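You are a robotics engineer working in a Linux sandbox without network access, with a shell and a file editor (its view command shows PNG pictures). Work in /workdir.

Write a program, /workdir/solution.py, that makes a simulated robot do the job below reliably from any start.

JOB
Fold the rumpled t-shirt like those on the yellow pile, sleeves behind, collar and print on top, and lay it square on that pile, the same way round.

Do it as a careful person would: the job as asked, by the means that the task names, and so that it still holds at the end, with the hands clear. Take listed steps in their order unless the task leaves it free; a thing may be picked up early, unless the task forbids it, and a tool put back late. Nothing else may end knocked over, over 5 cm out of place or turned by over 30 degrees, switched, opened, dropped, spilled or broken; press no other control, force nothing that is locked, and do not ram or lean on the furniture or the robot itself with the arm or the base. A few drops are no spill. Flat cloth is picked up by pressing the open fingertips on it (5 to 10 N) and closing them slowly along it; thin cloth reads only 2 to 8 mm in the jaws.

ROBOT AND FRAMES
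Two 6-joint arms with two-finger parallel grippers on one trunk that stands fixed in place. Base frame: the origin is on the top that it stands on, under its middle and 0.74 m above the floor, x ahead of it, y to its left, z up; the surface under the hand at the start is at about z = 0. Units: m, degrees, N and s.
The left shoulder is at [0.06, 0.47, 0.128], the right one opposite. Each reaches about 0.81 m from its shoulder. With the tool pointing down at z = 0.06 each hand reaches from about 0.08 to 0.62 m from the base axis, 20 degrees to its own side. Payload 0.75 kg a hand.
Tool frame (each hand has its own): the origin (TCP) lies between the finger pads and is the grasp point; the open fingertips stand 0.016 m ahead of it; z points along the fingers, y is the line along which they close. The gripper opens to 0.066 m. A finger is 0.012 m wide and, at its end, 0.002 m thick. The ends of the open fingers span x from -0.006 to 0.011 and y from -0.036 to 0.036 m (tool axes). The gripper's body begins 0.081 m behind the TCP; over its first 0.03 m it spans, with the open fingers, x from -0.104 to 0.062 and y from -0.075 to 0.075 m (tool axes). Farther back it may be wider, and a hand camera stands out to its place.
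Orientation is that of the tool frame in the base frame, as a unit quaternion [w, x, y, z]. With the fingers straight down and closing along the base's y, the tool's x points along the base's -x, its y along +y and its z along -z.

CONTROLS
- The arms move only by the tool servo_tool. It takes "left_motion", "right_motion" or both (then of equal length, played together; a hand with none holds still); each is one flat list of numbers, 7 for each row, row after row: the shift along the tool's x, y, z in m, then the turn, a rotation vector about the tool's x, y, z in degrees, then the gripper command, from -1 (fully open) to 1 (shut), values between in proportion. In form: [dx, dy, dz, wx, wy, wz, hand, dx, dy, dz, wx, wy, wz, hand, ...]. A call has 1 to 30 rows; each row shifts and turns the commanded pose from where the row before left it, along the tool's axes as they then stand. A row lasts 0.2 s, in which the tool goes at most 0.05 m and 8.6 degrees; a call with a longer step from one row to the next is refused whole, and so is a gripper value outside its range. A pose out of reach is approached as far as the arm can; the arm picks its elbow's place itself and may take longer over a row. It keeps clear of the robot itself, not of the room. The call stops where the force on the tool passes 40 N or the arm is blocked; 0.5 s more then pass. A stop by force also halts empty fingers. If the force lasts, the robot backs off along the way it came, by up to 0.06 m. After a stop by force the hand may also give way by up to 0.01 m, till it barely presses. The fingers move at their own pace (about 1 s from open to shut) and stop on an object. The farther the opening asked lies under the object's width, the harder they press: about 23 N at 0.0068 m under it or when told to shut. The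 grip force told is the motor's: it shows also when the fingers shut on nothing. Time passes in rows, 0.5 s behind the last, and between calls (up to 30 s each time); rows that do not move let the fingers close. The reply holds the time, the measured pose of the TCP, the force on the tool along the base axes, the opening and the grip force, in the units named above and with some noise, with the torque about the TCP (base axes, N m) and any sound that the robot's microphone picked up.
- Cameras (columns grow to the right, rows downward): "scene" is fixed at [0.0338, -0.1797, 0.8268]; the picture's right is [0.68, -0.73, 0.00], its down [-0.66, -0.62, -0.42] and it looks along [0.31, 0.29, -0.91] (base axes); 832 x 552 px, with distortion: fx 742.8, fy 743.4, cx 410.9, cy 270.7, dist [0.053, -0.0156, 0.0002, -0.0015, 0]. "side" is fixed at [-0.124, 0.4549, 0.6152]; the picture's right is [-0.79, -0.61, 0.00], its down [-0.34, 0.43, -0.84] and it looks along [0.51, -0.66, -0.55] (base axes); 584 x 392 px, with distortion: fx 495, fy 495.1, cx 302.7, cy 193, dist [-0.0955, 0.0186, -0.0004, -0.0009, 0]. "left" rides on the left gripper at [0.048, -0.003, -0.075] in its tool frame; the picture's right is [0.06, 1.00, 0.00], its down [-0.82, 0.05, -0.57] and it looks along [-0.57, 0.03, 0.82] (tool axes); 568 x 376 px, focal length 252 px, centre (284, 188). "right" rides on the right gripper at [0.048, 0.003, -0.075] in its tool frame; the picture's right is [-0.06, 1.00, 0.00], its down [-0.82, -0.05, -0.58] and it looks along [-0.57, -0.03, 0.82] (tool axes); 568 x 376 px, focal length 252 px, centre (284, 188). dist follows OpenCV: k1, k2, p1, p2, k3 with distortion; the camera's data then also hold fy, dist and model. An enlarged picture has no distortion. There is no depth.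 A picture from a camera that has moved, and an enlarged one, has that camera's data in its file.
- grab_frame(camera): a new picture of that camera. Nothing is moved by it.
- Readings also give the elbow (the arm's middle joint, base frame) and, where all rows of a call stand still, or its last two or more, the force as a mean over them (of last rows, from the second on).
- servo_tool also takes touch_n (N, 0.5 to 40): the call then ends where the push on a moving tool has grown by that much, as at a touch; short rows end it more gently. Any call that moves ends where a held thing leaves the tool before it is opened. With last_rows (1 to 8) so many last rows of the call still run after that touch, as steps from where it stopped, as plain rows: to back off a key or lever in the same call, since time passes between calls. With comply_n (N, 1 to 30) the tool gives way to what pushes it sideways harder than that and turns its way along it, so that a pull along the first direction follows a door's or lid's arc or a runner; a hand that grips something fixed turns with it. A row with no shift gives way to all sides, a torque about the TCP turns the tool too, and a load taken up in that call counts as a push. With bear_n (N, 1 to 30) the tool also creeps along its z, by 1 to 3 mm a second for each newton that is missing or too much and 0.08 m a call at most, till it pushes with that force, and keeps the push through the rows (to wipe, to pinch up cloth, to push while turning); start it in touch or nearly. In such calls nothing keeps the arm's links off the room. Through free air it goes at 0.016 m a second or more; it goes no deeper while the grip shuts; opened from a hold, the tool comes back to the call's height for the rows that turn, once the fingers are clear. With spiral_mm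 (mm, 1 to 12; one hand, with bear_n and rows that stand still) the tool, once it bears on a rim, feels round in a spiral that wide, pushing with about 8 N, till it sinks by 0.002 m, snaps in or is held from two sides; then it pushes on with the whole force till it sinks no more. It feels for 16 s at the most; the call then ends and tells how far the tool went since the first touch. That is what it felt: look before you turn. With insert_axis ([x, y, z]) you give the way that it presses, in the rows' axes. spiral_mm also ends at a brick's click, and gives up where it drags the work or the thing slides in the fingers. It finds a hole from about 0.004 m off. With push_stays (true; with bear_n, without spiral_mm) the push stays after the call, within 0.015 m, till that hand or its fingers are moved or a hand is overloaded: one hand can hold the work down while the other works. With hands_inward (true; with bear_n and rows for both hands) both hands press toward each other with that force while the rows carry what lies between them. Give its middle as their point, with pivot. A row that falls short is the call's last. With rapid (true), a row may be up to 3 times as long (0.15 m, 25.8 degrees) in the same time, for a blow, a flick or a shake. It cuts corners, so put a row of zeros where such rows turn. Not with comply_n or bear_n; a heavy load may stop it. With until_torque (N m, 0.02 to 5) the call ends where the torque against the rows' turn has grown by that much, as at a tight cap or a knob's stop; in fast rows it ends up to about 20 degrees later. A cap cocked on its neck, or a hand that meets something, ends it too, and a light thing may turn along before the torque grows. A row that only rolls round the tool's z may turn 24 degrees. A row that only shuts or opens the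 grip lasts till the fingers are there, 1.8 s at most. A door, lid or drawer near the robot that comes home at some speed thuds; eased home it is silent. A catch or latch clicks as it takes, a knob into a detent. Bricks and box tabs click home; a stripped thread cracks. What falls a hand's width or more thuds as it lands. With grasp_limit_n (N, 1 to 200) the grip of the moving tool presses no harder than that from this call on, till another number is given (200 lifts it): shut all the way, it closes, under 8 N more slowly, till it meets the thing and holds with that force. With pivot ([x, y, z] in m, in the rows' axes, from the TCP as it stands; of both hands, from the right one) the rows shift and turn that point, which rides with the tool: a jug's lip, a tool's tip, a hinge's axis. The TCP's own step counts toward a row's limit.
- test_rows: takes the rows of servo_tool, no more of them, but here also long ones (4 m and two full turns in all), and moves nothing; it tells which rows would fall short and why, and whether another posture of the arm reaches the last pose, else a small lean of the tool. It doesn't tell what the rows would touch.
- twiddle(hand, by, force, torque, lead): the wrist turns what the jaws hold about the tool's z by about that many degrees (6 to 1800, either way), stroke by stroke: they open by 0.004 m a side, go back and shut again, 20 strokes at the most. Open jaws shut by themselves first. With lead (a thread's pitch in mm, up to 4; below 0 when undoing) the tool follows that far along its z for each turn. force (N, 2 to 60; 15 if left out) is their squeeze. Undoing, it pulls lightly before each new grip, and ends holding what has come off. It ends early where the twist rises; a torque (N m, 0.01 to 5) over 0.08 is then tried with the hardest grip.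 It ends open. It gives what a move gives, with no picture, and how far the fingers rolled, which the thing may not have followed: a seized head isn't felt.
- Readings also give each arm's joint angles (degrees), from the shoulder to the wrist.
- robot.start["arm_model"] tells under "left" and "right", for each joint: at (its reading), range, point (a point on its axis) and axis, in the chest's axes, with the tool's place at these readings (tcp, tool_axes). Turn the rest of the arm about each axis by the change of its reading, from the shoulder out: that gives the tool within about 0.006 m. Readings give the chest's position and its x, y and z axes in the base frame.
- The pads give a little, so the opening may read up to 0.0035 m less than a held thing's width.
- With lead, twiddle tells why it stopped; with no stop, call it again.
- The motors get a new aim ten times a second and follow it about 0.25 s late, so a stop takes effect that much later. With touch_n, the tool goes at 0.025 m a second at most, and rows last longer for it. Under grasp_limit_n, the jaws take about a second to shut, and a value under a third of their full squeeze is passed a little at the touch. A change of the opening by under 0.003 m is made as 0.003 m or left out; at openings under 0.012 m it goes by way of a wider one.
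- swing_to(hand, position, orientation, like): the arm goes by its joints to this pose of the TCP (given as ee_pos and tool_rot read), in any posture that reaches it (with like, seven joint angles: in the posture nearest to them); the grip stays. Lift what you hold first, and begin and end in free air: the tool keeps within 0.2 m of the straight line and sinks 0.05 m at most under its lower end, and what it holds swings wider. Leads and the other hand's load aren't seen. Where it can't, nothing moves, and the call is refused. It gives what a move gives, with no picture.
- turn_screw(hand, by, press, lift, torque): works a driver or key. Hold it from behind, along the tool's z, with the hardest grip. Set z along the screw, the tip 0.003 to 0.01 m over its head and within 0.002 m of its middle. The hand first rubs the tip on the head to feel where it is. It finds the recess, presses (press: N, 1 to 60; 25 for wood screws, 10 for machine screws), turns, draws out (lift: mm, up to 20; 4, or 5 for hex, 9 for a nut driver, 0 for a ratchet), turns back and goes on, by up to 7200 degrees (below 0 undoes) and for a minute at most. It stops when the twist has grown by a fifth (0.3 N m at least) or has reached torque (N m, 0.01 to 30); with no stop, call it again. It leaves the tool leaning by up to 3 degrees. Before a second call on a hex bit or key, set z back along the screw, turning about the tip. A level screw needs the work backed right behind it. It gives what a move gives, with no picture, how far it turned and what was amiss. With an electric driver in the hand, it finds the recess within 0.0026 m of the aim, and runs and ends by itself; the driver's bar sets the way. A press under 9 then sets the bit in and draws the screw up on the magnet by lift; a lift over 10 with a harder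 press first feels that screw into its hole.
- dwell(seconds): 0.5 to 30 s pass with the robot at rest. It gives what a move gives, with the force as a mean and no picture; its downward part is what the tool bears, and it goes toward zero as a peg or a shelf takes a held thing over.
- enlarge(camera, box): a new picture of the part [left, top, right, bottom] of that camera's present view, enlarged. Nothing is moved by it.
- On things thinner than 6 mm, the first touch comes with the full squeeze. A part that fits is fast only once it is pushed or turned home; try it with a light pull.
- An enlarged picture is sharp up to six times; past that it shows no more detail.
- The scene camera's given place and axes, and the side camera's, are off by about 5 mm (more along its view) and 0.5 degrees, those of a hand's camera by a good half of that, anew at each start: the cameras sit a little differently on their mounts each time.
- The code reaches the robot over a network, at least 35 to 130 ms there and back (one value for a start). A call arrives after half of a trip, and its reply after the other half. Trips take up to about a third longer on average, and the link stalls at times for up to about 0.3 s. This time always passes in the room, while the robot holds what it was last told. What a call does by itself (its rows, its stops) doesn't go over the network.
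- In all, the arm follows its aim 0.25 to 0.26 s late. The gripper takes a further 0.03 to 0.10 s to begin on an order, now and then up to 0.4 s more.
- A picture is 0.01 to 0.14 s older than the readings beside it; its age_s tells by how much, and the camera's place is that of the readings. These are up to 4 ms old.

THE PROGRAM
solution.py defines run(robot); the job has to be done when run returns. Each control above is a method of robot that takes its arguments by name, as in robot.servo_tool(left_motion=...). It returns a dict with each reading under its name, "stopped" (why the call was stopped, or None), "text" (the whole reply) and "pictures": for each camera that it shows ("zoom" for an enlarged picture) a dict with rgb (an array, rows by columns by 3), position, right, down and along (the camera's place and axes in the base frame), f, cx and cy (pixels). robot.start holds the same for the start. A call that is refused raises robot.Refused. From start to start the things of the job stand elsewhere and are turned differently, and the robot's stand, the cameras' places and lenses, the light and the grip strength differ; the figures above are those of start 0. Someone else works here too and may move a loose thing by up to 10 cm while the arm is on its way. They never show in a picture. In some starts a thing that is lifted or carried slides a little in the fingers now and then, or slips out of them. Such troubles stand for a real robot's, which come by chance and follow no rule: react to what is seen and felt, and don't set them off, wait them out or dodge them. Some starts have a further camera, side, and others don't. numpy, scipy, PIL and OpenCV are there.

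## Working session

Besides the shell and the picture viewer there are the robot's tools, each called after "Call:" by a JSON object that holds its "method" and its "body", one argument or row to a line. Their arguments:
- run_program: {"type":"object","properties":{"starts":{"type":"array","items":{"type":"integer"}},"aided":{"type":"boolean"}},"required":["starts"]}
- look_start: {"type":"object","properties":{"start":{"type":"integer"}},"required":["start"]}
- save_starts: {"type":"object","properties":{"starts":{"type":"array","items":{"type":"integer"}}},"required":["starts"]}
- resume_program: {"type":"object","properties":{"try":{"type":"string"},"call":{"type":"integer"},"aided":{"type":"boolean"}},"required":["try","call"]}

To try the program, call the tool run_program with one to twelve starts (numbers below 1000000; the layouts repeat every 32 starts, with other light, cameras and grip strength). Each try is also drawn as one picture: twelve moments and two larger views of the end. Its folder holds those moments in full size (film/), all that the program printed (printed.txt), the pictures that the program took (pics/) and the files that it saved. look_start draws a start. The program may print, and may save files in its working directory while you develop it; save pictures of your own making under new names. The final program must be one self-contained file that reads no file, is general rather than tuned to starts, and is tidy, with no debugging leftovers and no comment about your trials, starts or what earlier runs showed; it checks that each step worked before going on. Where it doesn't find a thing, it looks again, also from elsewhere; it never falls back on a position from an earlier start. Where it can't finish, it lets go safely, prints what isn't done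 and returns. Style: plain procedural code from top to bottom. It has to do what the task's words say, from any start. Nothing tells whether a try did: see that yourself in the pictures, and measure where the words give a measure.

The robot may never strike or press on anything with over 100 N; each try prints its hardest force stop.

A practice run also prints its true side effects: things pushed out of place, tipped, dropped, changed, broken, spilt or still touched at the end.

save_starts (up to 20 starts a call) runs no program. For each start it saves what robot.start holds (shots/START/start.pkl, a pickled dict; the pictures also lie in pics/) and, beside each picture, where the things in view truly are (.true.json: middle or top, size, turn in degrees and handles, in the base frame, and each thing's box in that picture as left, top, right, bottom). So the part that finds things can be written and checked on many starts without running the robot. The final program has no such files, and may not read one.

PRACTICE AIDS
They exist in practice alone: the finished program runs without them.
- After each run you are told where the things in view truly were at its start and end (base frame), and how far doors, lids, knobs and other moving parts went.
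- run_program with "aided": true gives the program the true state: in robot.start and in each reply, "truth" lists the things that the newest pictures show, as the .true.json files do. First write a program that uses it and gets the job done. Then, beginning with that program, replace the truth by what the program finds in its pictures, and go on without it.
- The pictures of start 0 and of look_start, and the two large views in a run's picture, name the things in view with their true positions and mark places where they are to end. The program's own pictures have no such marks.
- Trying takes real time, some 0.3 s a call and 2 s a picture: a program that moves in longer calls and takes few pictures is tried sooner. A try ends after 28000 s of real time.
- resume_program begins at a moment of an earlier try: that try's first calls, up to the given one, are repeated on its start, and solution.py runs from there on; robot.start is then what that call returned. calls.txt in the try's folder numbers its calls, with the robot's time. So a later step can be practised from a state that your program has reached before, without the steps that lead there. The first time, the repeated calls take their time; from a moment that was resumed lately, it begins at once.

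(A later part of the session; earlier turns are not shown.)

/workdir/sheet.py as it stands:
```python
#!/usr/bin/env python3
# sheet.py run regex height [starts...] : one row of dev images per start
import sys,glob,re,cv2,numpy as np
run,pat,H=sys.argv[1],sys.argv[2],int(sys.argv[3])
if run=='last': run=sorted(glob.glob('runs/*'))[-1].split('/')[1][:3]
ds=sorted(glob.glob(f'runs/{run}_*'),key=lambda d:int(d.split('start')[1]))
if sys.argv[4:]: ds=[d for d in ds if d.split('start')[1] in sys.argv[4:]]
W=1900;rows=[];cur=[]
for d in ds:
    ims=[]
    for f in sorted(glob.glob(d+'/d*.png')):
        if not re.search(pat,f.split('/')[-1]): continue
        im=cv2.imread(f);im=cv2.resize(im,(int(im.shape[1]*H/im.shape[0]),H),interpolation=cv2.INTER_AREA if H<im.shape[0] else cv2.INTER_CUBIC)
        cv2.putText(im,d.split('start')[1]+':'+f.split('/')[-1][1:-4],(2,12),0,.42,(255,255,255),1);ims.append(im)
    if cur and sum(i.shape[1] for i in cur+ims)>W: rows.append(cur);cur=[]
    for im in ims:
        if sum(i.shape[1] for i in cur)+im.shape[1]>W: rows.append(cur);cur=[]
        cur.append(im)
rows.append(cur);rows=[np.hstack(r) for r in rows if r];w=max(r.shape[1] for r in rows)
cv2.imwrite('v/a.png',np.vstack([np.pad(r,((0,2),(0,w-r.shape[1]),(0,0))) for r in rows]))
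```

```bash
cd /workdir && ./sheet.py last '(0[8-9]|[1-9].)_..._(look|hung|over|laid|above)' 270; grep -h "flat" runs/034*/log.txt
```

```text
#47 flat {hem=[0.534, 0.0444, 0.0] heading=-0.5729 width=0.2896 length=0.3796} -0.2252 0.2248
#46 flat {hem=[0.5407, 0.0501, 0.0] heading=-4.8843 width=0.2902 length=0.3782} -0.2268 0.2170
#47 flat {hem=[0.5361, 0.0372, 0.0] heading=-3.1394 width=0.2939 length=0.3881} -0.2272 0.2253
#47 flat {hem=[0.57, 0.0573, 0.0] heading=-0.9548 width=0.2921 length=0.3554} -0.1742 0.2166
#48 flat {hem=[0.5244, 0.0367, 0.0] heading=-5.6645 width=0.2828 length=0.3751} -0.2256 0.2148
```

View /workdir/v/a.png

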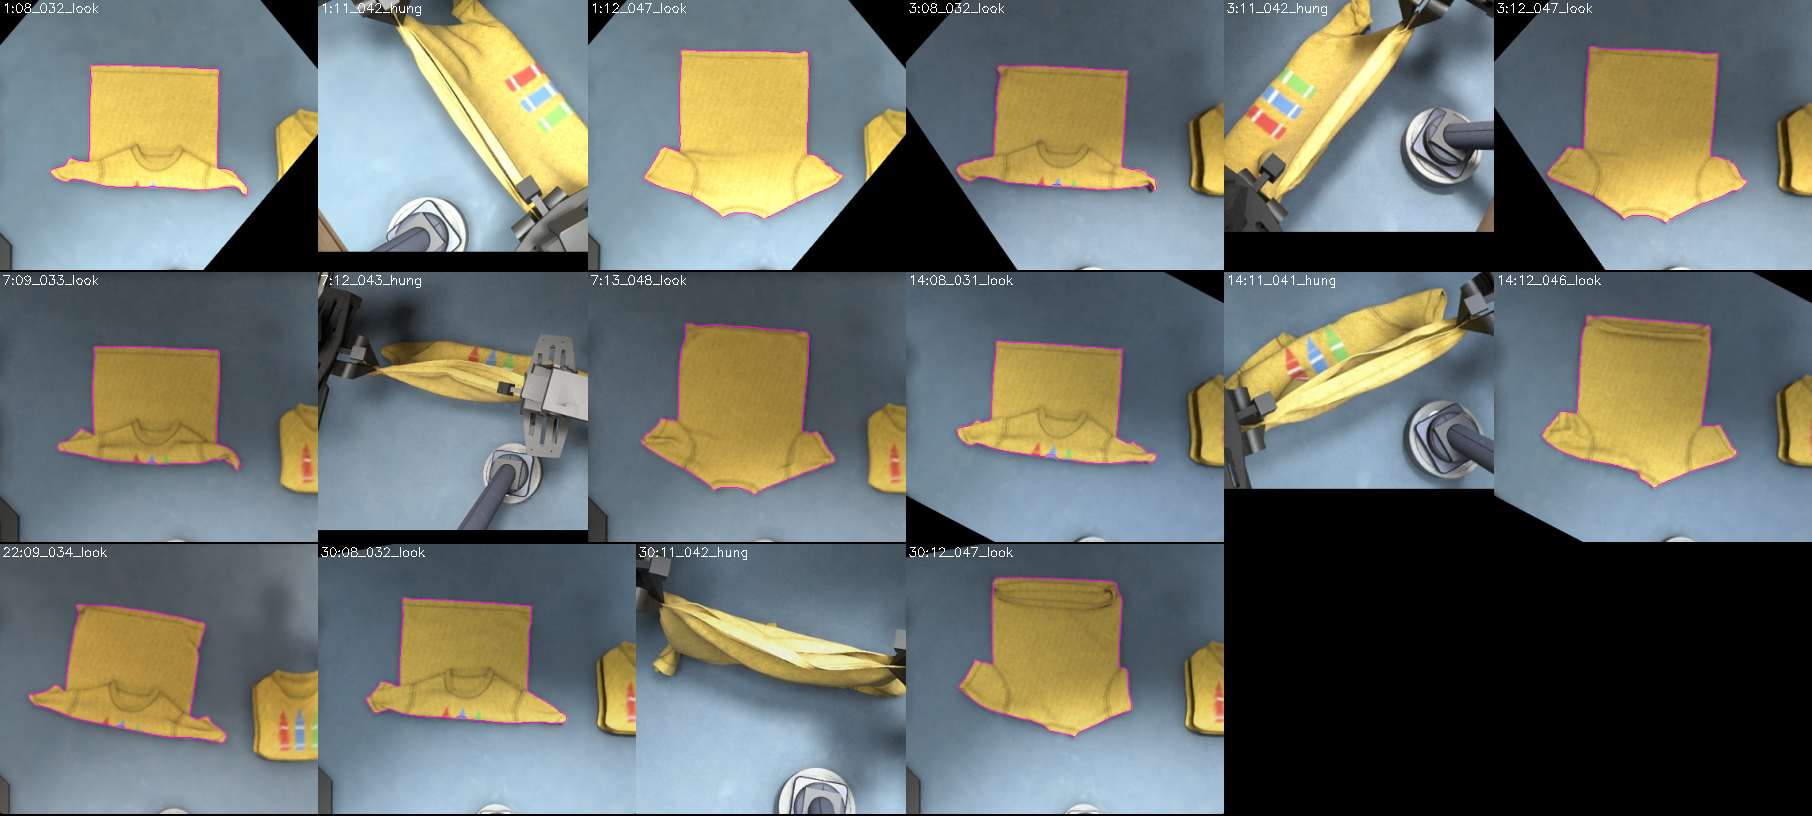

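```bash
cd /workdir; ls; wc -l src/*; cat mk.sh; cat src/a_base.py
```

```text
__pycache__
common.py
dev.py
e2.py
exp.py
hi.py
idx.py
last.sh
mk.sh
montage.py
pics
runs
sheet.py
shots
show.sh
solution.py
src
src_v1
src_v2
src_v3
start0
t1.py
t2.py
t3.py
t4.py
t5.py
t6.py
t7.py
t8.py
tops.sh
util.py
v
  443 src/a_base.py
   39 src/b_pile.py
  170 src/c_spread.py
   91 src/d_fold.py
   61 src/dev_hooks.py
   79 src/e_lay.py
   48 src/exp1.txt
   56 src/exp2.txt
   68 src/exp3.txt
    8 src/exp4.txt
   34 src/z_run.py
 1097 total
#!/bin/bash
# mk.sh [extra files]: development build; mk.sh final: clean build
cd /workdir/src
if [ "$1" = final ]; then cat [a-z]_*.py | grep -v '#D$' > ../solution.py
else cat [a-z]_*.py dev_hooks.py "$@" > ../solution.py; fi
cd ..; python3 -m py_compile solution.py; date
"""Fold the rumpled t-shirt and lay it on the yellow pile.

The shirt is stretched by its cuffs and laid face down with the collar toward the robot.
Its sides are folded in and its hem is folded up to the collar. Both hands then lift it by
the corners of that fold and draw it onto the pile, which turns the print to the top.
"""
import cv2
import numpy as np
from scipy import ndimage, stats
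from scipy.spatial.transform import Rotation

HANDS = ("left", "right")
SIDE = {"left": 1, "right": -1}
SHOULDER = {"left": np.array([0.06, 0.47, 0.128]), "right": np.array([0.06, -0.47, 0.128])}
UP = np.array([0.0, 0.0, 1.0])
ARM_LINK = 0.307
WRIST_TO_TCP = 0.2
WRIST_BEND = 118
WRIST_REACH = (0.575, 0.6)  # from the shoulder: at ease, at a stretch
FULL_OPENING = 0.066
TOUCH_Z = 0.02  # height of the TCP when the fingertips stand on flat cloth
CELL = 0.002  # cell size of the maps of the table
TABLE = (0.04, 0.65, -0.52, 0.40)  # x and y limits of those maps

# Measures of the shirt, flat.
CUFF_SPAN = 0.43  # between the grips when it is stretched by its cuffs
BODY_WIDTH = 0.29
LENGTH = 0.378  # from the hem to the tips of the collar
SHOULDER_POINT = (0.35, 0.085)  # on the shoulder seam: from the hem, from the middle line


class Setback(Exception):
    """A step did not work."""


# ---------------------------------------------------------------- geometry

def unit(degrees):
    return np.array([np.cos(np.radians(degrees)), np.sin(np.radians(degrees)), 0.0])


def bearing(vector):
    return np.degrees(np.arctan2(vector[1], vector[0]))


def wrap(degrees):
    return (degrees + 180) % 360 - 180


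def at_height(point, z):
    return np.array([point[0], point[1], z])


def tilt(rotation, lean, toward):
    """The orientation with its fingertips swung by lean degrees toward a bearing."""
    return Rotation.from_rotvec(np.radians(lean) * unit(toward - 90)) * rotation


def tool(yaw=0.0, lean=0.0, toward=0.0):
    """Fingers down, closing across the bearing yaw, then leaned."""
    down = Rotation.from_matrix(np.diag([-1.0, 1.0, -1.0]))
    return tilt(Rotation.from_euler("z", yaw, degrees=True) * down, lean, toward)


def in_reach(hand, point, rotation):
    """The arm is stretched to its last centimetres only once leaning the tool gains little more."""
    axis = rotation.apply(UP)
    stretch = np.interp(np.degrees(np.arccos(np.clip(-axis[2], -1, 1))), (50, 75), WRIST_REACH)
    to_wrist = point - WRIST_TO_TCP * axis - SHOULDER[hand]
    distance = np.linalg.norm(to_wrist)
    if distance > stretch:
        return False
    slope = np.arcsin(to_wrist[2] / distance) - np.arccos(distance / (2 * ARM_LINK))
    forearm = np.cos(slope) * unit(bearing(to_wrist)) + np.sin(slope) * UP
    return forearm @ axis > np.cos(np.radians(WRIST_BEND))


def lean_to_reach(hand, point, rotation):
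    """The orientation leaned away from the shoulder as far as the reach needs."""
    outward = bearing(point - SHOULDER[hand])
    for lean in np.arange(0, 110, 0.5):
        leaned = tilt(rotation, lean, outward)
        if in_reach(hand, point, leaned):
            return leaned
    raise Setback(f"a place is out of the {hand} hand's reach")


def level_tool(hand, point, yaw, least_lean=0):
    """An orientation that reaches a point of the table with both fingertips level."""
    point = at_height(point, 0.05)
    outward = bearing(point - SHOULDER[hand])
    yaw = outward + np.clip(wrap(yaw - outward), -168, 168)
    toward = yaw if abs(wrap(outward - yaw)) < 90 else yaw + 180
    for swing in range(0, 90, 5):
        turn = np.clip(wrap(outward - toward), -swing, swing)
        for lean in range(least_lean, 41 if toward != yaw else 51):
            rotation = tool(yaw + turn, lean, toward + turn)
            if in_reach(hand, point, rotation):
                return rotation
    raise Setback(f"the cloth lies out of the {hand} hand's reach")


# ---------------------------------------------------------------- moving the arms

def position(bot, hand):
    return np.array(bot["reading"][hand + "_ee_pos"])


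def orientation(bot, hand):
    w, x, y, z = bot["reading"][hand + "_tool_rot"]
    return Rotation.from_quat([x, y, z, w])


def holds(bot, hand, thickness=0.0002):
    return bot["reading"][hand + "_finger_gap"] > thickness


def goal(point=None, rotation=None, opening=None):
    """An aim for one hand; what is left out stays as it is. An opening of 0 shuts it."""
    return point, rotation, opening


def play(bot, paths):
    """Sends each hand's list of aims to the robot, row by row."""
    for first in range(0, len(next(iter(paths.values()))), 30):
        motions = {}
        for hand, path in paths.items():
            rows = []
            for point, rotation, opening in path[first:first + 30]:
                old_point, old_rotation, _ = bot["aim"][hand]
                rows += [*old_rotation.inv().apply(point - old_point),
                         *(old_rotation.inv() * rotation).as_rotvec(degrees=True),
                         1 - 2 * opening / FULL_OPENING]
                bot["aim"][hand] = (point, rotation, opening)
            motions[hand + "_motion"] = [float(value) for value in rows]
        reply = bot["reading"] = bot["robot"].servo_tool(**motions)
        dev_call(bot, reply)  #D
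        astray = any(np.linalg.norm(position(bot, hand) - bot["aim"][hand][0]) > 0.04 for hand in paths)
        if reply["stopped"] or astray or "out of reach" in reply["text"]:
            dev_log("STOP", reply["text"].replace("\n", " | "), bot["aim"])  #D
            for hand in paths:
                bot["aim"][hand] = (position(bot, hand), orientation(bot, hand), bot["aim"][hand][2])
            raise Setback(f"a move ended early ({reply['stopped'] or 'out of reach'})")


def between(start, end, share):
    turn = (start[1].inv() * end[1]).as_rotvec()
    return start[0] + share * (end[0] - start[0]), start[1] * Rotation.from_rotvec(share * turn), end[2]


def divide(starts, ends, stride):
    """Equal steps, the same number for each hand, that keep to a row's limits."""
    count = 1
    for hand, end in ends.items():
        turn = np.degrees((starts[hand][1].inv() * end[1]).magnitude())
        way = np.linalg.norm(end[0] - starts[hand][0])
        count = max(count, int(np.ceil(max(way / stride, turn / 8.4) - 1e-6)))
    return [{hand: between(starts[hand], end, step / count) for hand, end in ends.items()}
            for step in range(1, count + 1)]


def move(bot, *stations, stride=0.04):
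    """Goes through the stations, each a dict of goals by hand, by stride metres a row."""
    hands = [hand for hand in HANDS if any(hand in station for station in stations)]
    asked = {hand: bot["aim"][hand] for hand in hands}
    reached = dict(asked)
    rows = []
    for station in stations:
        ends = {hand: tuple(old if new is None else new for old, new in zip(asked[hand], station.get(hand, goal())))
                for hand in hands}
        for step in divide(asked, ends, stride):
            step = {hand: (point, lean_to_reach(hand, point, rotation), opening)
                    for hand, (point, rotation, opening) in step.items()}
            rows += divide(reached, step, 0.049)
            reached = step
        asked = ends
    play(bot, {hand: [row[hand] for row in rows] for hand in hands})


def park(bot):
    """Takes both hands up and aside, out of the scene camera's view of the shirt."""
    move(bot, {hand: goal(np.array([0.33, 0.42 * SIDE[hand], 0.26]), tool(), FULL_OPENING) for hand in HANDS},
         stride=0.048)


def release(bot, hands, opening=0.03):
    """Opens the fingers a little and draws them out of the cloth."""
    back = {hand: bot["aim"][hand][0] - 0.03 * bot["aim"][hand][1].apply(UP) for hand in hands}
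    move(bot, {hand: goal(opening=opening) for hand in hands}, {hand: goal(back[hand]) for hand in hands},
         stride=0.015)
    move(bot, {hand: goal(back[hand] + 0.05 * UP) for hand in hands})


def carry(bot, *stations, stride=0.04):
    """Moves with cloth in the fingers and checks that it is still there."""
    move(bot, *stations, stride=stride)
    for hand in stations[-1]:
        if not holds(bot, hand):
            raise Setback(f"the cloth slipped out of the {hand} hand")


def arch(bot, ends, height, end_z=0.028, steps=10):
    """Carries the cloth over an arch to each hand's end, given as (point of the map, orientation)."""
    stations = []
    for share in np.arange(1, steps + 1) / steps:
        z = TOUCH_Z + (end_z - TOUCH_Z) * share + height * np.sin(np.pi * share)
        station = {}
        for hand, (point, rotation) in ends.items():
            place, turned, _ = between(bot["aim"][hand], (point + bot["offset"][hand], rotation, 0),
                                       (1 - np.cos(np.pi * share)) / 2)
            station[hand] = goal(at_height(place, z), turned)
        stations.append(station)
    carry(bot, *stations, stride=0.03)
    dev_rep(bot, "folded")  #D


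def fold_over(bot, ends, height, end_z=0.028, steps=10):
    arch(bot, ends, height, end_z, steps)
    release(bot, ends, 0.022)


# ---------------------------------------------------------------- seeing

def picture(bot, camera):
    reply = bot["robot"].grab_frame(camera=camera)
    dev_call(bot, reply)  #D
    return reply["pictures"][camera]


def project(camera, points):
    """Pixels of points of the base frame; points behind the camera land outside the picture."""
    rays = points - np.array(camera["position"])
    depth = np.maximum(rays @ np.array(camera["along"]), 1e-4)
    x, y = rays @ np.array(camera["right"]) / depth, rays @ np.array(camera["down"]) / depth
    if camera.get("dist") is not None:
        k1, k2, p1, p2, k3 = camera["dist"]
        r2 = np.minimum(x * x + y * y, 1.0)
        radial = 1 + k1 * r2 + k2 * r2 ** 2 + k3 * r2 ** 3
        x, y = (x * radial + 2 * p1 * x * y + p2 * (r2 + 2 * x * x),
                y * radial + p1 * (r2 + 2 * y * y) + 2 * p2 * x * y)
    pixels = np.stack([camera["cx"] + camera["f"] * x, camera["cy"] + camera.get("fy", camera["f"]) * y], -1)
    return np.clip(pixels, -1e4, 1e4).astype(np.float32)


def grid(x0, x1, y0, y1, z):
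    """The points of a level map, rows along x and columns along y."""
    x, y = np.meshgrid(np.arange(x0, x1, CELL), np.arange(y0, y1, CELL), indexing="ij")
    return np.stack([x, y, np.full_like(x, z)], -1)


def top_view(camera, points):
    """The picture's colours at the points of a map, and which of them are in view."""
    pixels = project(camera, points)
    height, width = camera["rgb"].shape[:2]
    inside = (pixels >= 1).all(-1) & (pixels[..., 0] < width - 2) & (pixels[..., 1] < height - 2)
    smooth = cv2.GaussianBlur(np.ascontiguousarray(camera["rgb"]), (0, 0), 0.8)
    return cv2.remap(smooth, pixels[..., 0], pixels[..., 1], cv2.INTER_LINEAR).astype(float), inside


def hand_view(bot, hand, points):
    """A top view by a hand's camera; what lies behind the fingers counts as out of view."""
    camera = picture(bot, hand)
    colours, inside = top_view(camera, points)
    to_tool = orientation(bot, hand).inv()
    eye = to_tool.apply(np.array(camera["position"]) - position(bot, hand))
    rays = to_tool.apply((points - np.array(camera["position"])).reshape(-1, 3)).reshape(points.shape)
    to_tips = (0.016 - eye[2]) / np.maximum(rays[..., 2], 1e-4)
    past_fingers = np.minimum(to_tips, (eye[0] + 0.012) / np.maximum(-rays[..., 0], 1e-4))
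    before = eye[0] + to_tips * rays[..., 0] > 0.016
    through = np.abs(eye[1] + past_fingers * rays[..., 1]) < bot["reading"][hand + "_finger_gap"] / 2 - 0.005
    return colours, inside & (before | through)


def is_yellow(colours):
    red, green, blue = np.moveaxis(colours, -1, 0)
    least = np.interp(green, (235, 252), (0.25, 0.1))  # overexposed yellow turns pale
    return (green - blue > least * green) & (red > 0.92 * green) & (green > 0.68 * red) & (green > 25)


def is_print(colours):
    """The red and the green of the print; its blue is too like the table."""
    red, green, blue = np.moveaxis(colours, -1, 0)
    return ((red > 1.55 * green) & (red > 70)) | ((green > 1.1 * red) & (green > 1.2 * blue) & (green > 50))


def disc(radius):
    size = 2 * int(round(radius / CELL)) + 1
    return cv2.getStructuringElement(cv2.MORPH_ELLIPSE, (size, size))


def cloth_in(colours):
    """Yellow cloth with its print."""
    yellow = cv2.morphologyEx(is_yellow(colours).astype(np.uint8), cv2.MORPH_OPEN, disc(CELL))
    ink = is_print(colours) & (cv2.dilate(yellow, disc(0.012)) > 0)
    cloth = yellow | ink.astype(np.uint8)
    near_ink = cv2.dilate(ink.astype(np.uint8), disc(0.035))
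    bridged = cv2.morphologyEx(cloth, cv2.MORPH_CLOSE, disc(0.016)) & near_ink
    return ndimage.binary_fill_holes(cloth | bridged)


def patches(mask):
    """The connected parts of a mask, the largest first."""
    labels, count = ndimage.label(mask)
    sizes = np.bincount(labels.ravel())[1:]
    return [labels == index + 1 for index in np.argsort(-sizes)[:count] if sizes[index] * CELL ** 2 > 0.004]


def look(bot, level=0.005):
    """Parks the hands and maps the shirt with the scene camera."""
    park(bot)
    points = grid(*TABLE, level)
    for name in ("scene", "scene", "side"):
        if name not in bot["cameras"]:
            continue
        camera = picture(bot, name)
        colours, inside = top_view(camera, points)
        found = patches(cloth_in(colours) & inside & ~behind_pile(bot["pile"], camera, points + bot["offset"]["right"]))
        if found:
            view = {"points": points, "colours": colours, "mask": found[0], "cloth": points[found[0]] * [1, 1, 0],
                    "camera": camera}
            dev_view(bot, view)  #D
            return view
    raise Setback("the shirt is not to be seen")


def behind_pile(pile, camera, points):
    """Which points of a map the pile covers or hides from a camera."""
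    eye = np.array(camera["position"])
    hidden = np.zeros(points.shape[:2], bool)
    for z in np.linspace(0, pile["top"], 4):
        offsets = eye + (points - eye) * (eye[2] - z) / (eye[2] - points[..., 2:]) - pile["middle"]
        hidden |= ((np.abs(offsets @ unit(pile["heading"])) < pile["length"] / 2 + 0.025)
                   & (np.abs(offsets @ unit(pile["heading"] + 90)) < pile["width"] / 2 + 0.025))
    return hidden


def find_offset(bot, hand, view, point, expected, spread=0.04):
    """Where a hand's camera sees the cloth round a point of a map, as an offset from the map.

    Returns None where the two do not agree near the expected offset.
    """
    half, search = int(2 * spread / CELL), int(0.036 / CELL)
    middle = np.round((point[:2] - view["points"][0, 0, :2]) / CELL).astype(int)
    corner = view["points"][0, 0] + CELL * np.append(middle - half, 0) + expected
    size = (2 * half + 0.5) * CELL
    points = grid(corner[0], corner[0] + size, corner[1], corner[1] + size, corner[2])
    colours, inside = hand_view(bot, hand, points)
    weights = inside * np.exp(-((points - point - expected)[..., :2] ** 2).sum(-1) / (2 * spread ** 2))
    seen = np.where(cloth_in(colours), weights, -weights) / max(weights.sum(), 1e-6)
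    mapped = np.pad(view["mask"], 2 * (half + search))
    row, column = middle + half + search
    mapped = mapped[row:row + 2 * (half + search) + 1, column:column + 2 * (half + search) + 1]
    score = cv2.matchTemplate(np.where(mapped, 1, -1).astype(np.float32), seen.astype(np.float32), cv2.TM_CCORR)
    shifts = CELL * (search - np.moveaxis(np.indices(score.shape), 0, -1))
    best = np.unravel_index(np.argmax(score - 2.0 * np.linalg.norm(shifts, axis=-1)), score.shape)
    dev_match(bot, hand, colours, inside, mapped, best, score[best], shifts[best], point, expected)  #D
    if score[best] < 0.7 or np.abs(shifts[best]).max() > 0.032:
        return None
    return expected + np.append(shifts[best], 0.0)


def outline_of(view):
    contours, _ = cv2.findContours(view["mask"].astype(np.uint8), cv2.RETR_EXTERNAL, cv2.CHAIN_APPROX_NONE)
    cells = max(contours, key=len)[:, 0]
    return view["points"][cells[:, 1], cells[:, 0]] * [1, 1, 0]


def tip(points, direction, depth=0.004):
    """The middle of the points that lie farthest toward a bearing."""
    along = points @ unit(direction)
    return points[along > along.max() - depth].mean(0)


# ---------------------------------------------------------------- pinching cloth

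def hover(bot, view, grips, clearance=0.045, spread=0.04):
    """Brings the open hands over their grips, given as (point of the map, orientation), and looks again.

    Returns each hand's offset from the map there, or None if the cloth is no longer where the map has it.
    """
    above = {hand: at_height(point + bot["offset"][hand], TOUCH_Z) - clearance * rotation.apply(UP)
             for hand, (point, rotation) in grips.items()}
    move(bot, {hand: goal(above[hand] + 0.07 * UP, grips[hand][1], FULL_OPENING) for hand in grips},
         {hand: goal(above[hand]) for hand in grips}, stride=0.048)
    offsets = {hand: find_offset(bot, hand, view, grips[hand][0], bot["offset"][hand], spread) for hand in grips}
    if any(offset is None for offset in offsets.values()):
        move(bot, {hand: goal(above[hand] + 0.07 * UP) for hand in grips})
        return None
    return offsets


def descend(bot, points, z, opening):
    """Lowers the hands onto points, allowing for how far they trail their aims."""
    move(bot, {hand: goal(opening=opening) for hand in points})
    station = {}
    for hand, point in points.items():
        trailing = np.clip(position(bot, hand) - bot["aim"][hand][0], -0.01, 0.01)
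        overshoot = 0.002 * unit(bearing(point - SHOULDER[hand]))
        margin = 0.04 * (1 + bot["aim"][hand][1].apply(UP)[2])  # a leaned hand touches sooner
        station[hand] = goal(at_height(point - 0.7 * trailing - overshoot, z + margin))
    move(bot, station, stride=0.02)


def press(bot, hands, force=10.0):
    """Lowers the hands in small steps till the fingertips bear on the table."""
    for _ in range(6):
        station = {}
        for hand in hands:
            missing = force - bot["reading"][hand + "_wrist_force"][2]
            if missing > 1.5 and position(bot, hand)[2] - bot["aim"][hand][0][2] < 0.022:
                station[hand] = goal(bot["aim"][hand][0] - min(0.003 + missing / 1000, 0.01) * UP)
        if not station:
            return
        move(bot, station)


def shut(bot, hands):
    """Shuts the fingers; if they bear too hard on the table as they close, eases the hands and goes on."""
    try:
        move(bot, {hand: goal(opening=0.0) for hand in hands})
    except Setback:
        move(bot, {hand: goal(position(bot, hand) - 0.003 * UP) for hand in hands})
        move(bot, {hand: goal(opening=0.0) for hand in hands})


def pinch(bot, view, grips, opening, clearance=0.045):
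    """Pinches the cloth at the grips and tells whether all hands have it; if not, they are free again."""
    offsets = hover(bot, view, grips, clearance)
    if offsets is None:
        return False
    for hand, offset in offsets.items():
        bot["looks"][hand] += 1
        bot["offset"][hand] += (offset - bot["offset"][hand]) / min(bot["looks"][hand], 2)
    descend(bot, {hand: grips[hand][0] + offsets[hand] for hand in grips}, 0.017, opening)
    press(bot, grips)
    shut(bot, grips)
    dev_pinch(bot, {hand: grips[hand][0] + offsets[hand] for hand in grips})  #D
    if all(holds(bot, hand, 0.001) for hand in grips):
        return True
    release(bot, grips, opening)
    return False
```

```bash
cd /workdir; cat src/b_pile.py src/c_spread.py
```

```text
# ---------------------------------------------------------------- the pile

def rectangle(points):
    """Middle, heading (the one nearest to x), length and width of the least box round points."""
    (x, y), _, angle = cv2.minAreaRect((1000 * points[:, :2]).astype(np.float32))
    heading = (angle + 45) % 90 - 45
    return {"middle": np.array([x, y, 0]) / 1000, "heading": heading,
            "length": np.ptp(points @ unit(heading)), "width": np.ptp(points @ unit(heading + 90))}


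def view_from_above(bot, middle, level):
    """Maps the yellow, printed thing under a place with the right hand's camera."""
    move(bot, {"right": goal(at_height(middle - [0.035, 0, 0], 0.33), tool(0, 20, 180), FULL_OPENING)}, stride=0.048)
    points = grid(middle[0] - 0.22, middle[0] + 0.22, middle[1] - 0.22, middle[1] + 0.22, level)
    colours, inside = hand_view(bot, "right", points)
    dev_image(bot, "above", colours * (0.4 + 0.6 * inside[..., None]))  #D
    for mask in patches(cloth_in(colours) & inside):
        if (is_print(colours) & mask).sum() * CELL ** 2 > 0.0005:
            cut = (ndimage.binary_dilation(mask) & ~inside).sum() * CELL
            return {"points": points, "colours": colours, "mask": mask, "cloth": points[mask] * [1, 1, 0], "cut": cut}
    return None


def find_pile(bot, guesses):
    """Looks down from the guessed places till the whole yellow pile is in view."""
    for middle in guesses:
        for _ in range(3):
            view = view_from_above(bot, middle, PILE_TOP)
            if view is None:
                break
            pile = {**rectangle(view["cloth"]), "top": PILE_TOP, "view": view}
            dev_log("pile", pile["middle"], pile["heading"], pile["length"], pile["width"], view["cut"])  #D
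            if np.linalg.norm(pile["middle"] - middle) < 0.02 or view["cut"] < 0.02:
                return pile
            middle = pile["middle"]
    raise Setback("the yellow pile is not to be seen")


PILE_TOP = 0.06
# ---------------------------------------------------------------- spreading the shirt

def cuff_grip(hand, outline, index, inward):
    """Where to take the cuff at a corner of the outline: by its edge if that lies flat, else by its tip."""
    corner = outline[index]
    for way in (1, -1):
        run = outline[(index + way * np.arange(60)) % len(outline)]
        run = run[:np.argmax(np.linalg.norm(run - corner, axis=1) > 0.062) + 1]
        along = bearing(run[-1] - run[len(run) // 5])
        across = (run - run[-1]) @ unit(along + 90)
        if len(run) > 20 and np.abs(across[len(run) // 5:]).max() < 0.003 and abs(wrap(along - inward)) > 45:
            normal = along + 90 * np.sign(wrap(inward - along))
            point = run[len(run) // 3] - 0.008 * unit(normal)
            return point, level_tool(hand, point, normal + 90 * SIDE[hand])
    point = corner + 0.012 * unit(inward)
    return point, level_tool(hand, point, inward + 90 * SIDE[hand])


def heap_grips(view):
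    """Grips at the two ends of the shirt's longest extent, which are likely to be its cuffs."""
    outline = outline_of(view)
    spans = outline[:, None] - outline[None]
    length = np.linalg.norm(spans, axis=-1)
    left, right = np.unravel_index(np.argmax(length * (spans @ unit(105) > 0)), length.shape)
    across = bearing(outline[left] - outline[right])
    return {"left": cuff_grip("left", outline, left, across + 180), "right": cuff_grip("right", outline, right, across)}


def stretched(middle, direction, span, z, yaws=(0, 0)):
    """A station with the left hand toward a bearing from the middle and the right one opposite."""
    return {hand: goal(np.array([*middle, z]) + SIDE[hand] * span / 2 * unit(direction), tool(yaw))
            for hand, yaw in zip(HANDS, yaws)}


def lifted(bot, z):
    return {hand: goal(at_height(bot["aim"][hand][0], z)) for hand in HANDS}


def lay_sideways(bot):
    """Opens the heap by its cuffs and lays it down a quarter turn on, so that the hands can swap cuffs."""
    for _ in range(5):
        view = look(bot, 0.012)
        if pinch(bot, view, heap_grips(view), 0.05, clearance=0.06):
            break
    else:
        raise Setback("the cuffs could not be pinched")
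    turning = [stretched((0.33, 0.05), 110, 0.3, 0.26, (15, 25)),
               stretched((0.34, 0.04), 120, CUFF_SPAN, 0.31, (20, 30)),
               stretched((0.345, 0.09), 150, 0.41, 0.33, (35, 45)),
               stretched((0.345, 0.12), 165, 0.40, 0.30, (45, 50))]
    # Going back over the table at the end unrolls the collar end, which hangs ahead of the body.
    laying = [stretched((0.35, y), 180, 0.40, z, (45, 45)) for y, z in
              ((0.02, 0.20), (-0.10, 0.13), (-0.10, 0.08), (-0.06, 0.045), (0.0, 0.03), (0.02, 0.03))]
    carry(bot, lifted(bot, 0.1), *turning, *laying)
    release(bot, HANDS)


def work_place(pile):
    """Where the shirt is to be folded: its sleeve clear of the pile, its hem in reach of both hands."""
    cuff_line = np.array([0.23, max(0.02, pile["middle"][1] + 0.385), 0.0])
    heading = bearing(np.array([0.49, 0.03, 0.0]) - cuff_line) * 0.6
    return {"hem": cuff_line + 0.26 * unit(heading), "heading": heading}


def lay_face_down(bot, direction):
    """Takes the cuffs, the left hand the one toward a bearing, and draws the shirt out toward the robot."""
    for attempt in range(5):
        view = look(bot, 0.01)
        grips = {}
        for hand in HANDS:
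            outward = direction + 90 - 90 * SIDE[hand]
            point = tip(view["cloth"], outward, 0.01) - (0.008 + 0.003 * attempt) * unit(outward)
            grips[hand] = (point, level_tool(hand, point, direction / 2 - 45))
        if pinch(bot, view, grips, 0.04):
            break
    else:
        raise Setback("the cuffs could not be pinched")
    place = work_place(bot["pile"])
    turning = [stretched((0.35, 0.03), 25, 0.40, 0.26, (-35, -35)),
               stretched((0.40, 0.04), 62, CUFF_SPAN, 0.345, (-15, -15)),
               stretched((0.48, 0.04), 80, CUFF_SPAN, 0.345)]
    laying = [stretched(on_shirt(place, up, 0)[:2], place["heading"] + 87, CUFF_SPAN, z, [place["heading"]] * 2)
              for up, z in ((-0.09, 0.345), (-0.08, 0.30), (-0.02, 0.25), (0.07, 0.17), (0.17, 0.07), (0.23, 0.03))]
    carry(bot, lifted(bot, 0.1), *(turning if direction < 45 else []), *laying)
    release(bot, HANDS)


def edge_line(along, across, stations):
    """Slope and intercept of the edge where across is greatest, robustly, over stations of along."""
    edge = [(station, across[near].max()) for station in stations
            if (near := np.abs(along - station) < CELL).any()]
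    if len(edge) < 5:
        raise Setback("the shirt has no straight edge where one should be")
    slope, intercept = stats.theilslopes([value for _, value in edge], [station for station, _ in edge],
                                         method="joint")[:2]
    return slope, intercept


def body_frame(view, heading=0.0):
    """The middle of the hem, the bearing from the collar to it and the width of the body there."""
    cloth = view["cloth"]
    hem = tip(cloth, heading, 0.1)
    for _ in range(4):
        out, side = (cloth - hem) @ unit(heading), (cloth - hem) @ unit(heading + 90)
        slope, end = edge_line(side, out, np.arange(-0.07, 0.071, 0.01))
        stations = end - np.arange(0.02, 0.125, 0.01)
        left, right = edge_line(out, side, stations), edge_line(out, -side, stations)
        left_edge, right_edge = np.polyval(left, end - 0.04), -np.polyval(right, end - 0.04)
        hem = hem + end * unit(heading) + (left_edge + right_edge) / 2 * unit(heading + 90)
        heading += np.degrees(np.arctan((left[0] - right[0]) / 4 - slope / 2))
    return {"hem": hem, "heading": heading, "width": left_edge - right_edge}


def on_shirt(body, up, side):
    """The point so far from the hem toward the collar and so far to the left of the middle line."""
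    return body["hem"] - up * unit(body["heading"]) + side * unit(body["heading"] + 90)


def shirt_coordinates(body, points):
    offsets = points - body["hem"]
    return -offsets @ unit(body["heading"]), offsets @ unit(body["heading"] + 90)


def hem_corner(view, body, sign, inset):
    """The grip on the side edge of the body just above the hem, on the left (1) or right (-1) of the middle line."""
    up, side = shirt_coordinates(body, view["cloth"])
    corner = np.argmax(sign * side - 1.5 * up)
    edge = (sign * side)[np.abs(up - up[corner] - 0.012) < 0.004].max()
    return on_shirt(body, up[corner] + 0.012, sign * (edge - inset))


def hem_grips(view, body, inset, bite):
    """Grips across the hem near its two ends, the cameras facing each other."""
    up, side = shirt_coordinates(body, view["cloth"])
    grips = {}
    for hand in HANDS:
        across = SIDE[hand] * ((SIDE[hand] * side[up < 0.03]).max() - inset)
        point = on_shirt(body, up[np.abs(side - across) < 0.006].min() + bite, across)
        grips[hand] = (point, level_tool(hand, point, body["heading"] + 85 * SIDE[hand], 18))
    return grips


def turn_collar_out(bot, radius, angle):
    """The collar end falls back over the body as the shirt is laid; raises the hem like a page till it drops open."""
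    for attempt in range(4):
        view = look(bot)
        body = body_frame(view)
        grips = hem_grips(view, body, 0.016, 0.004 + 0.003 * attempt)
        dev_log("body", body)  #D
        if pinch(bot, view, grips, 0.032):
            break
    up, side = shirt_coordinates(body, view["cloth"])
    crease = up[np.abs(side) < 0.1].max()
    place = work_place(bot["pile"])

    def raised(frame, pivot, reach, degrees):
        station = {}
        for hand, (point, _) in grips.items():
            spot = on_shirt(frame, pivot - reach * np.cos(np.radians(degrees)), shirt_coordinates(body, point)[1])
            station[hand] = goal(at_height(spot + bot["offset"][hand], max(0.028, 0.01 + reach * np.sin(np.radians(degrees)))),
                                 tool(frame["heading"] + 85 * SIDE[hand], 18, frame["heading"] - 95 * SIDE[hand]))
        return station

    move(bot, *[raised(body, crease, np.interp(degrees, (60, angle), (crease - 0.01, radius)), degrees) for degrees in np.linspace(15, angle, 6)])
    dev_shot(bot, "hung")  #D
    move(bot, *[raised(body, crease, np.interp(degrees, (0, 90), (crease + 0.02, radius)), degrees) for degrees in (90, 70, 50, 30, 15, 0)], stride=0.03)
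    dev_rep(bot, "laid")  #D
    release(bot, HANDS, 0.022)
```

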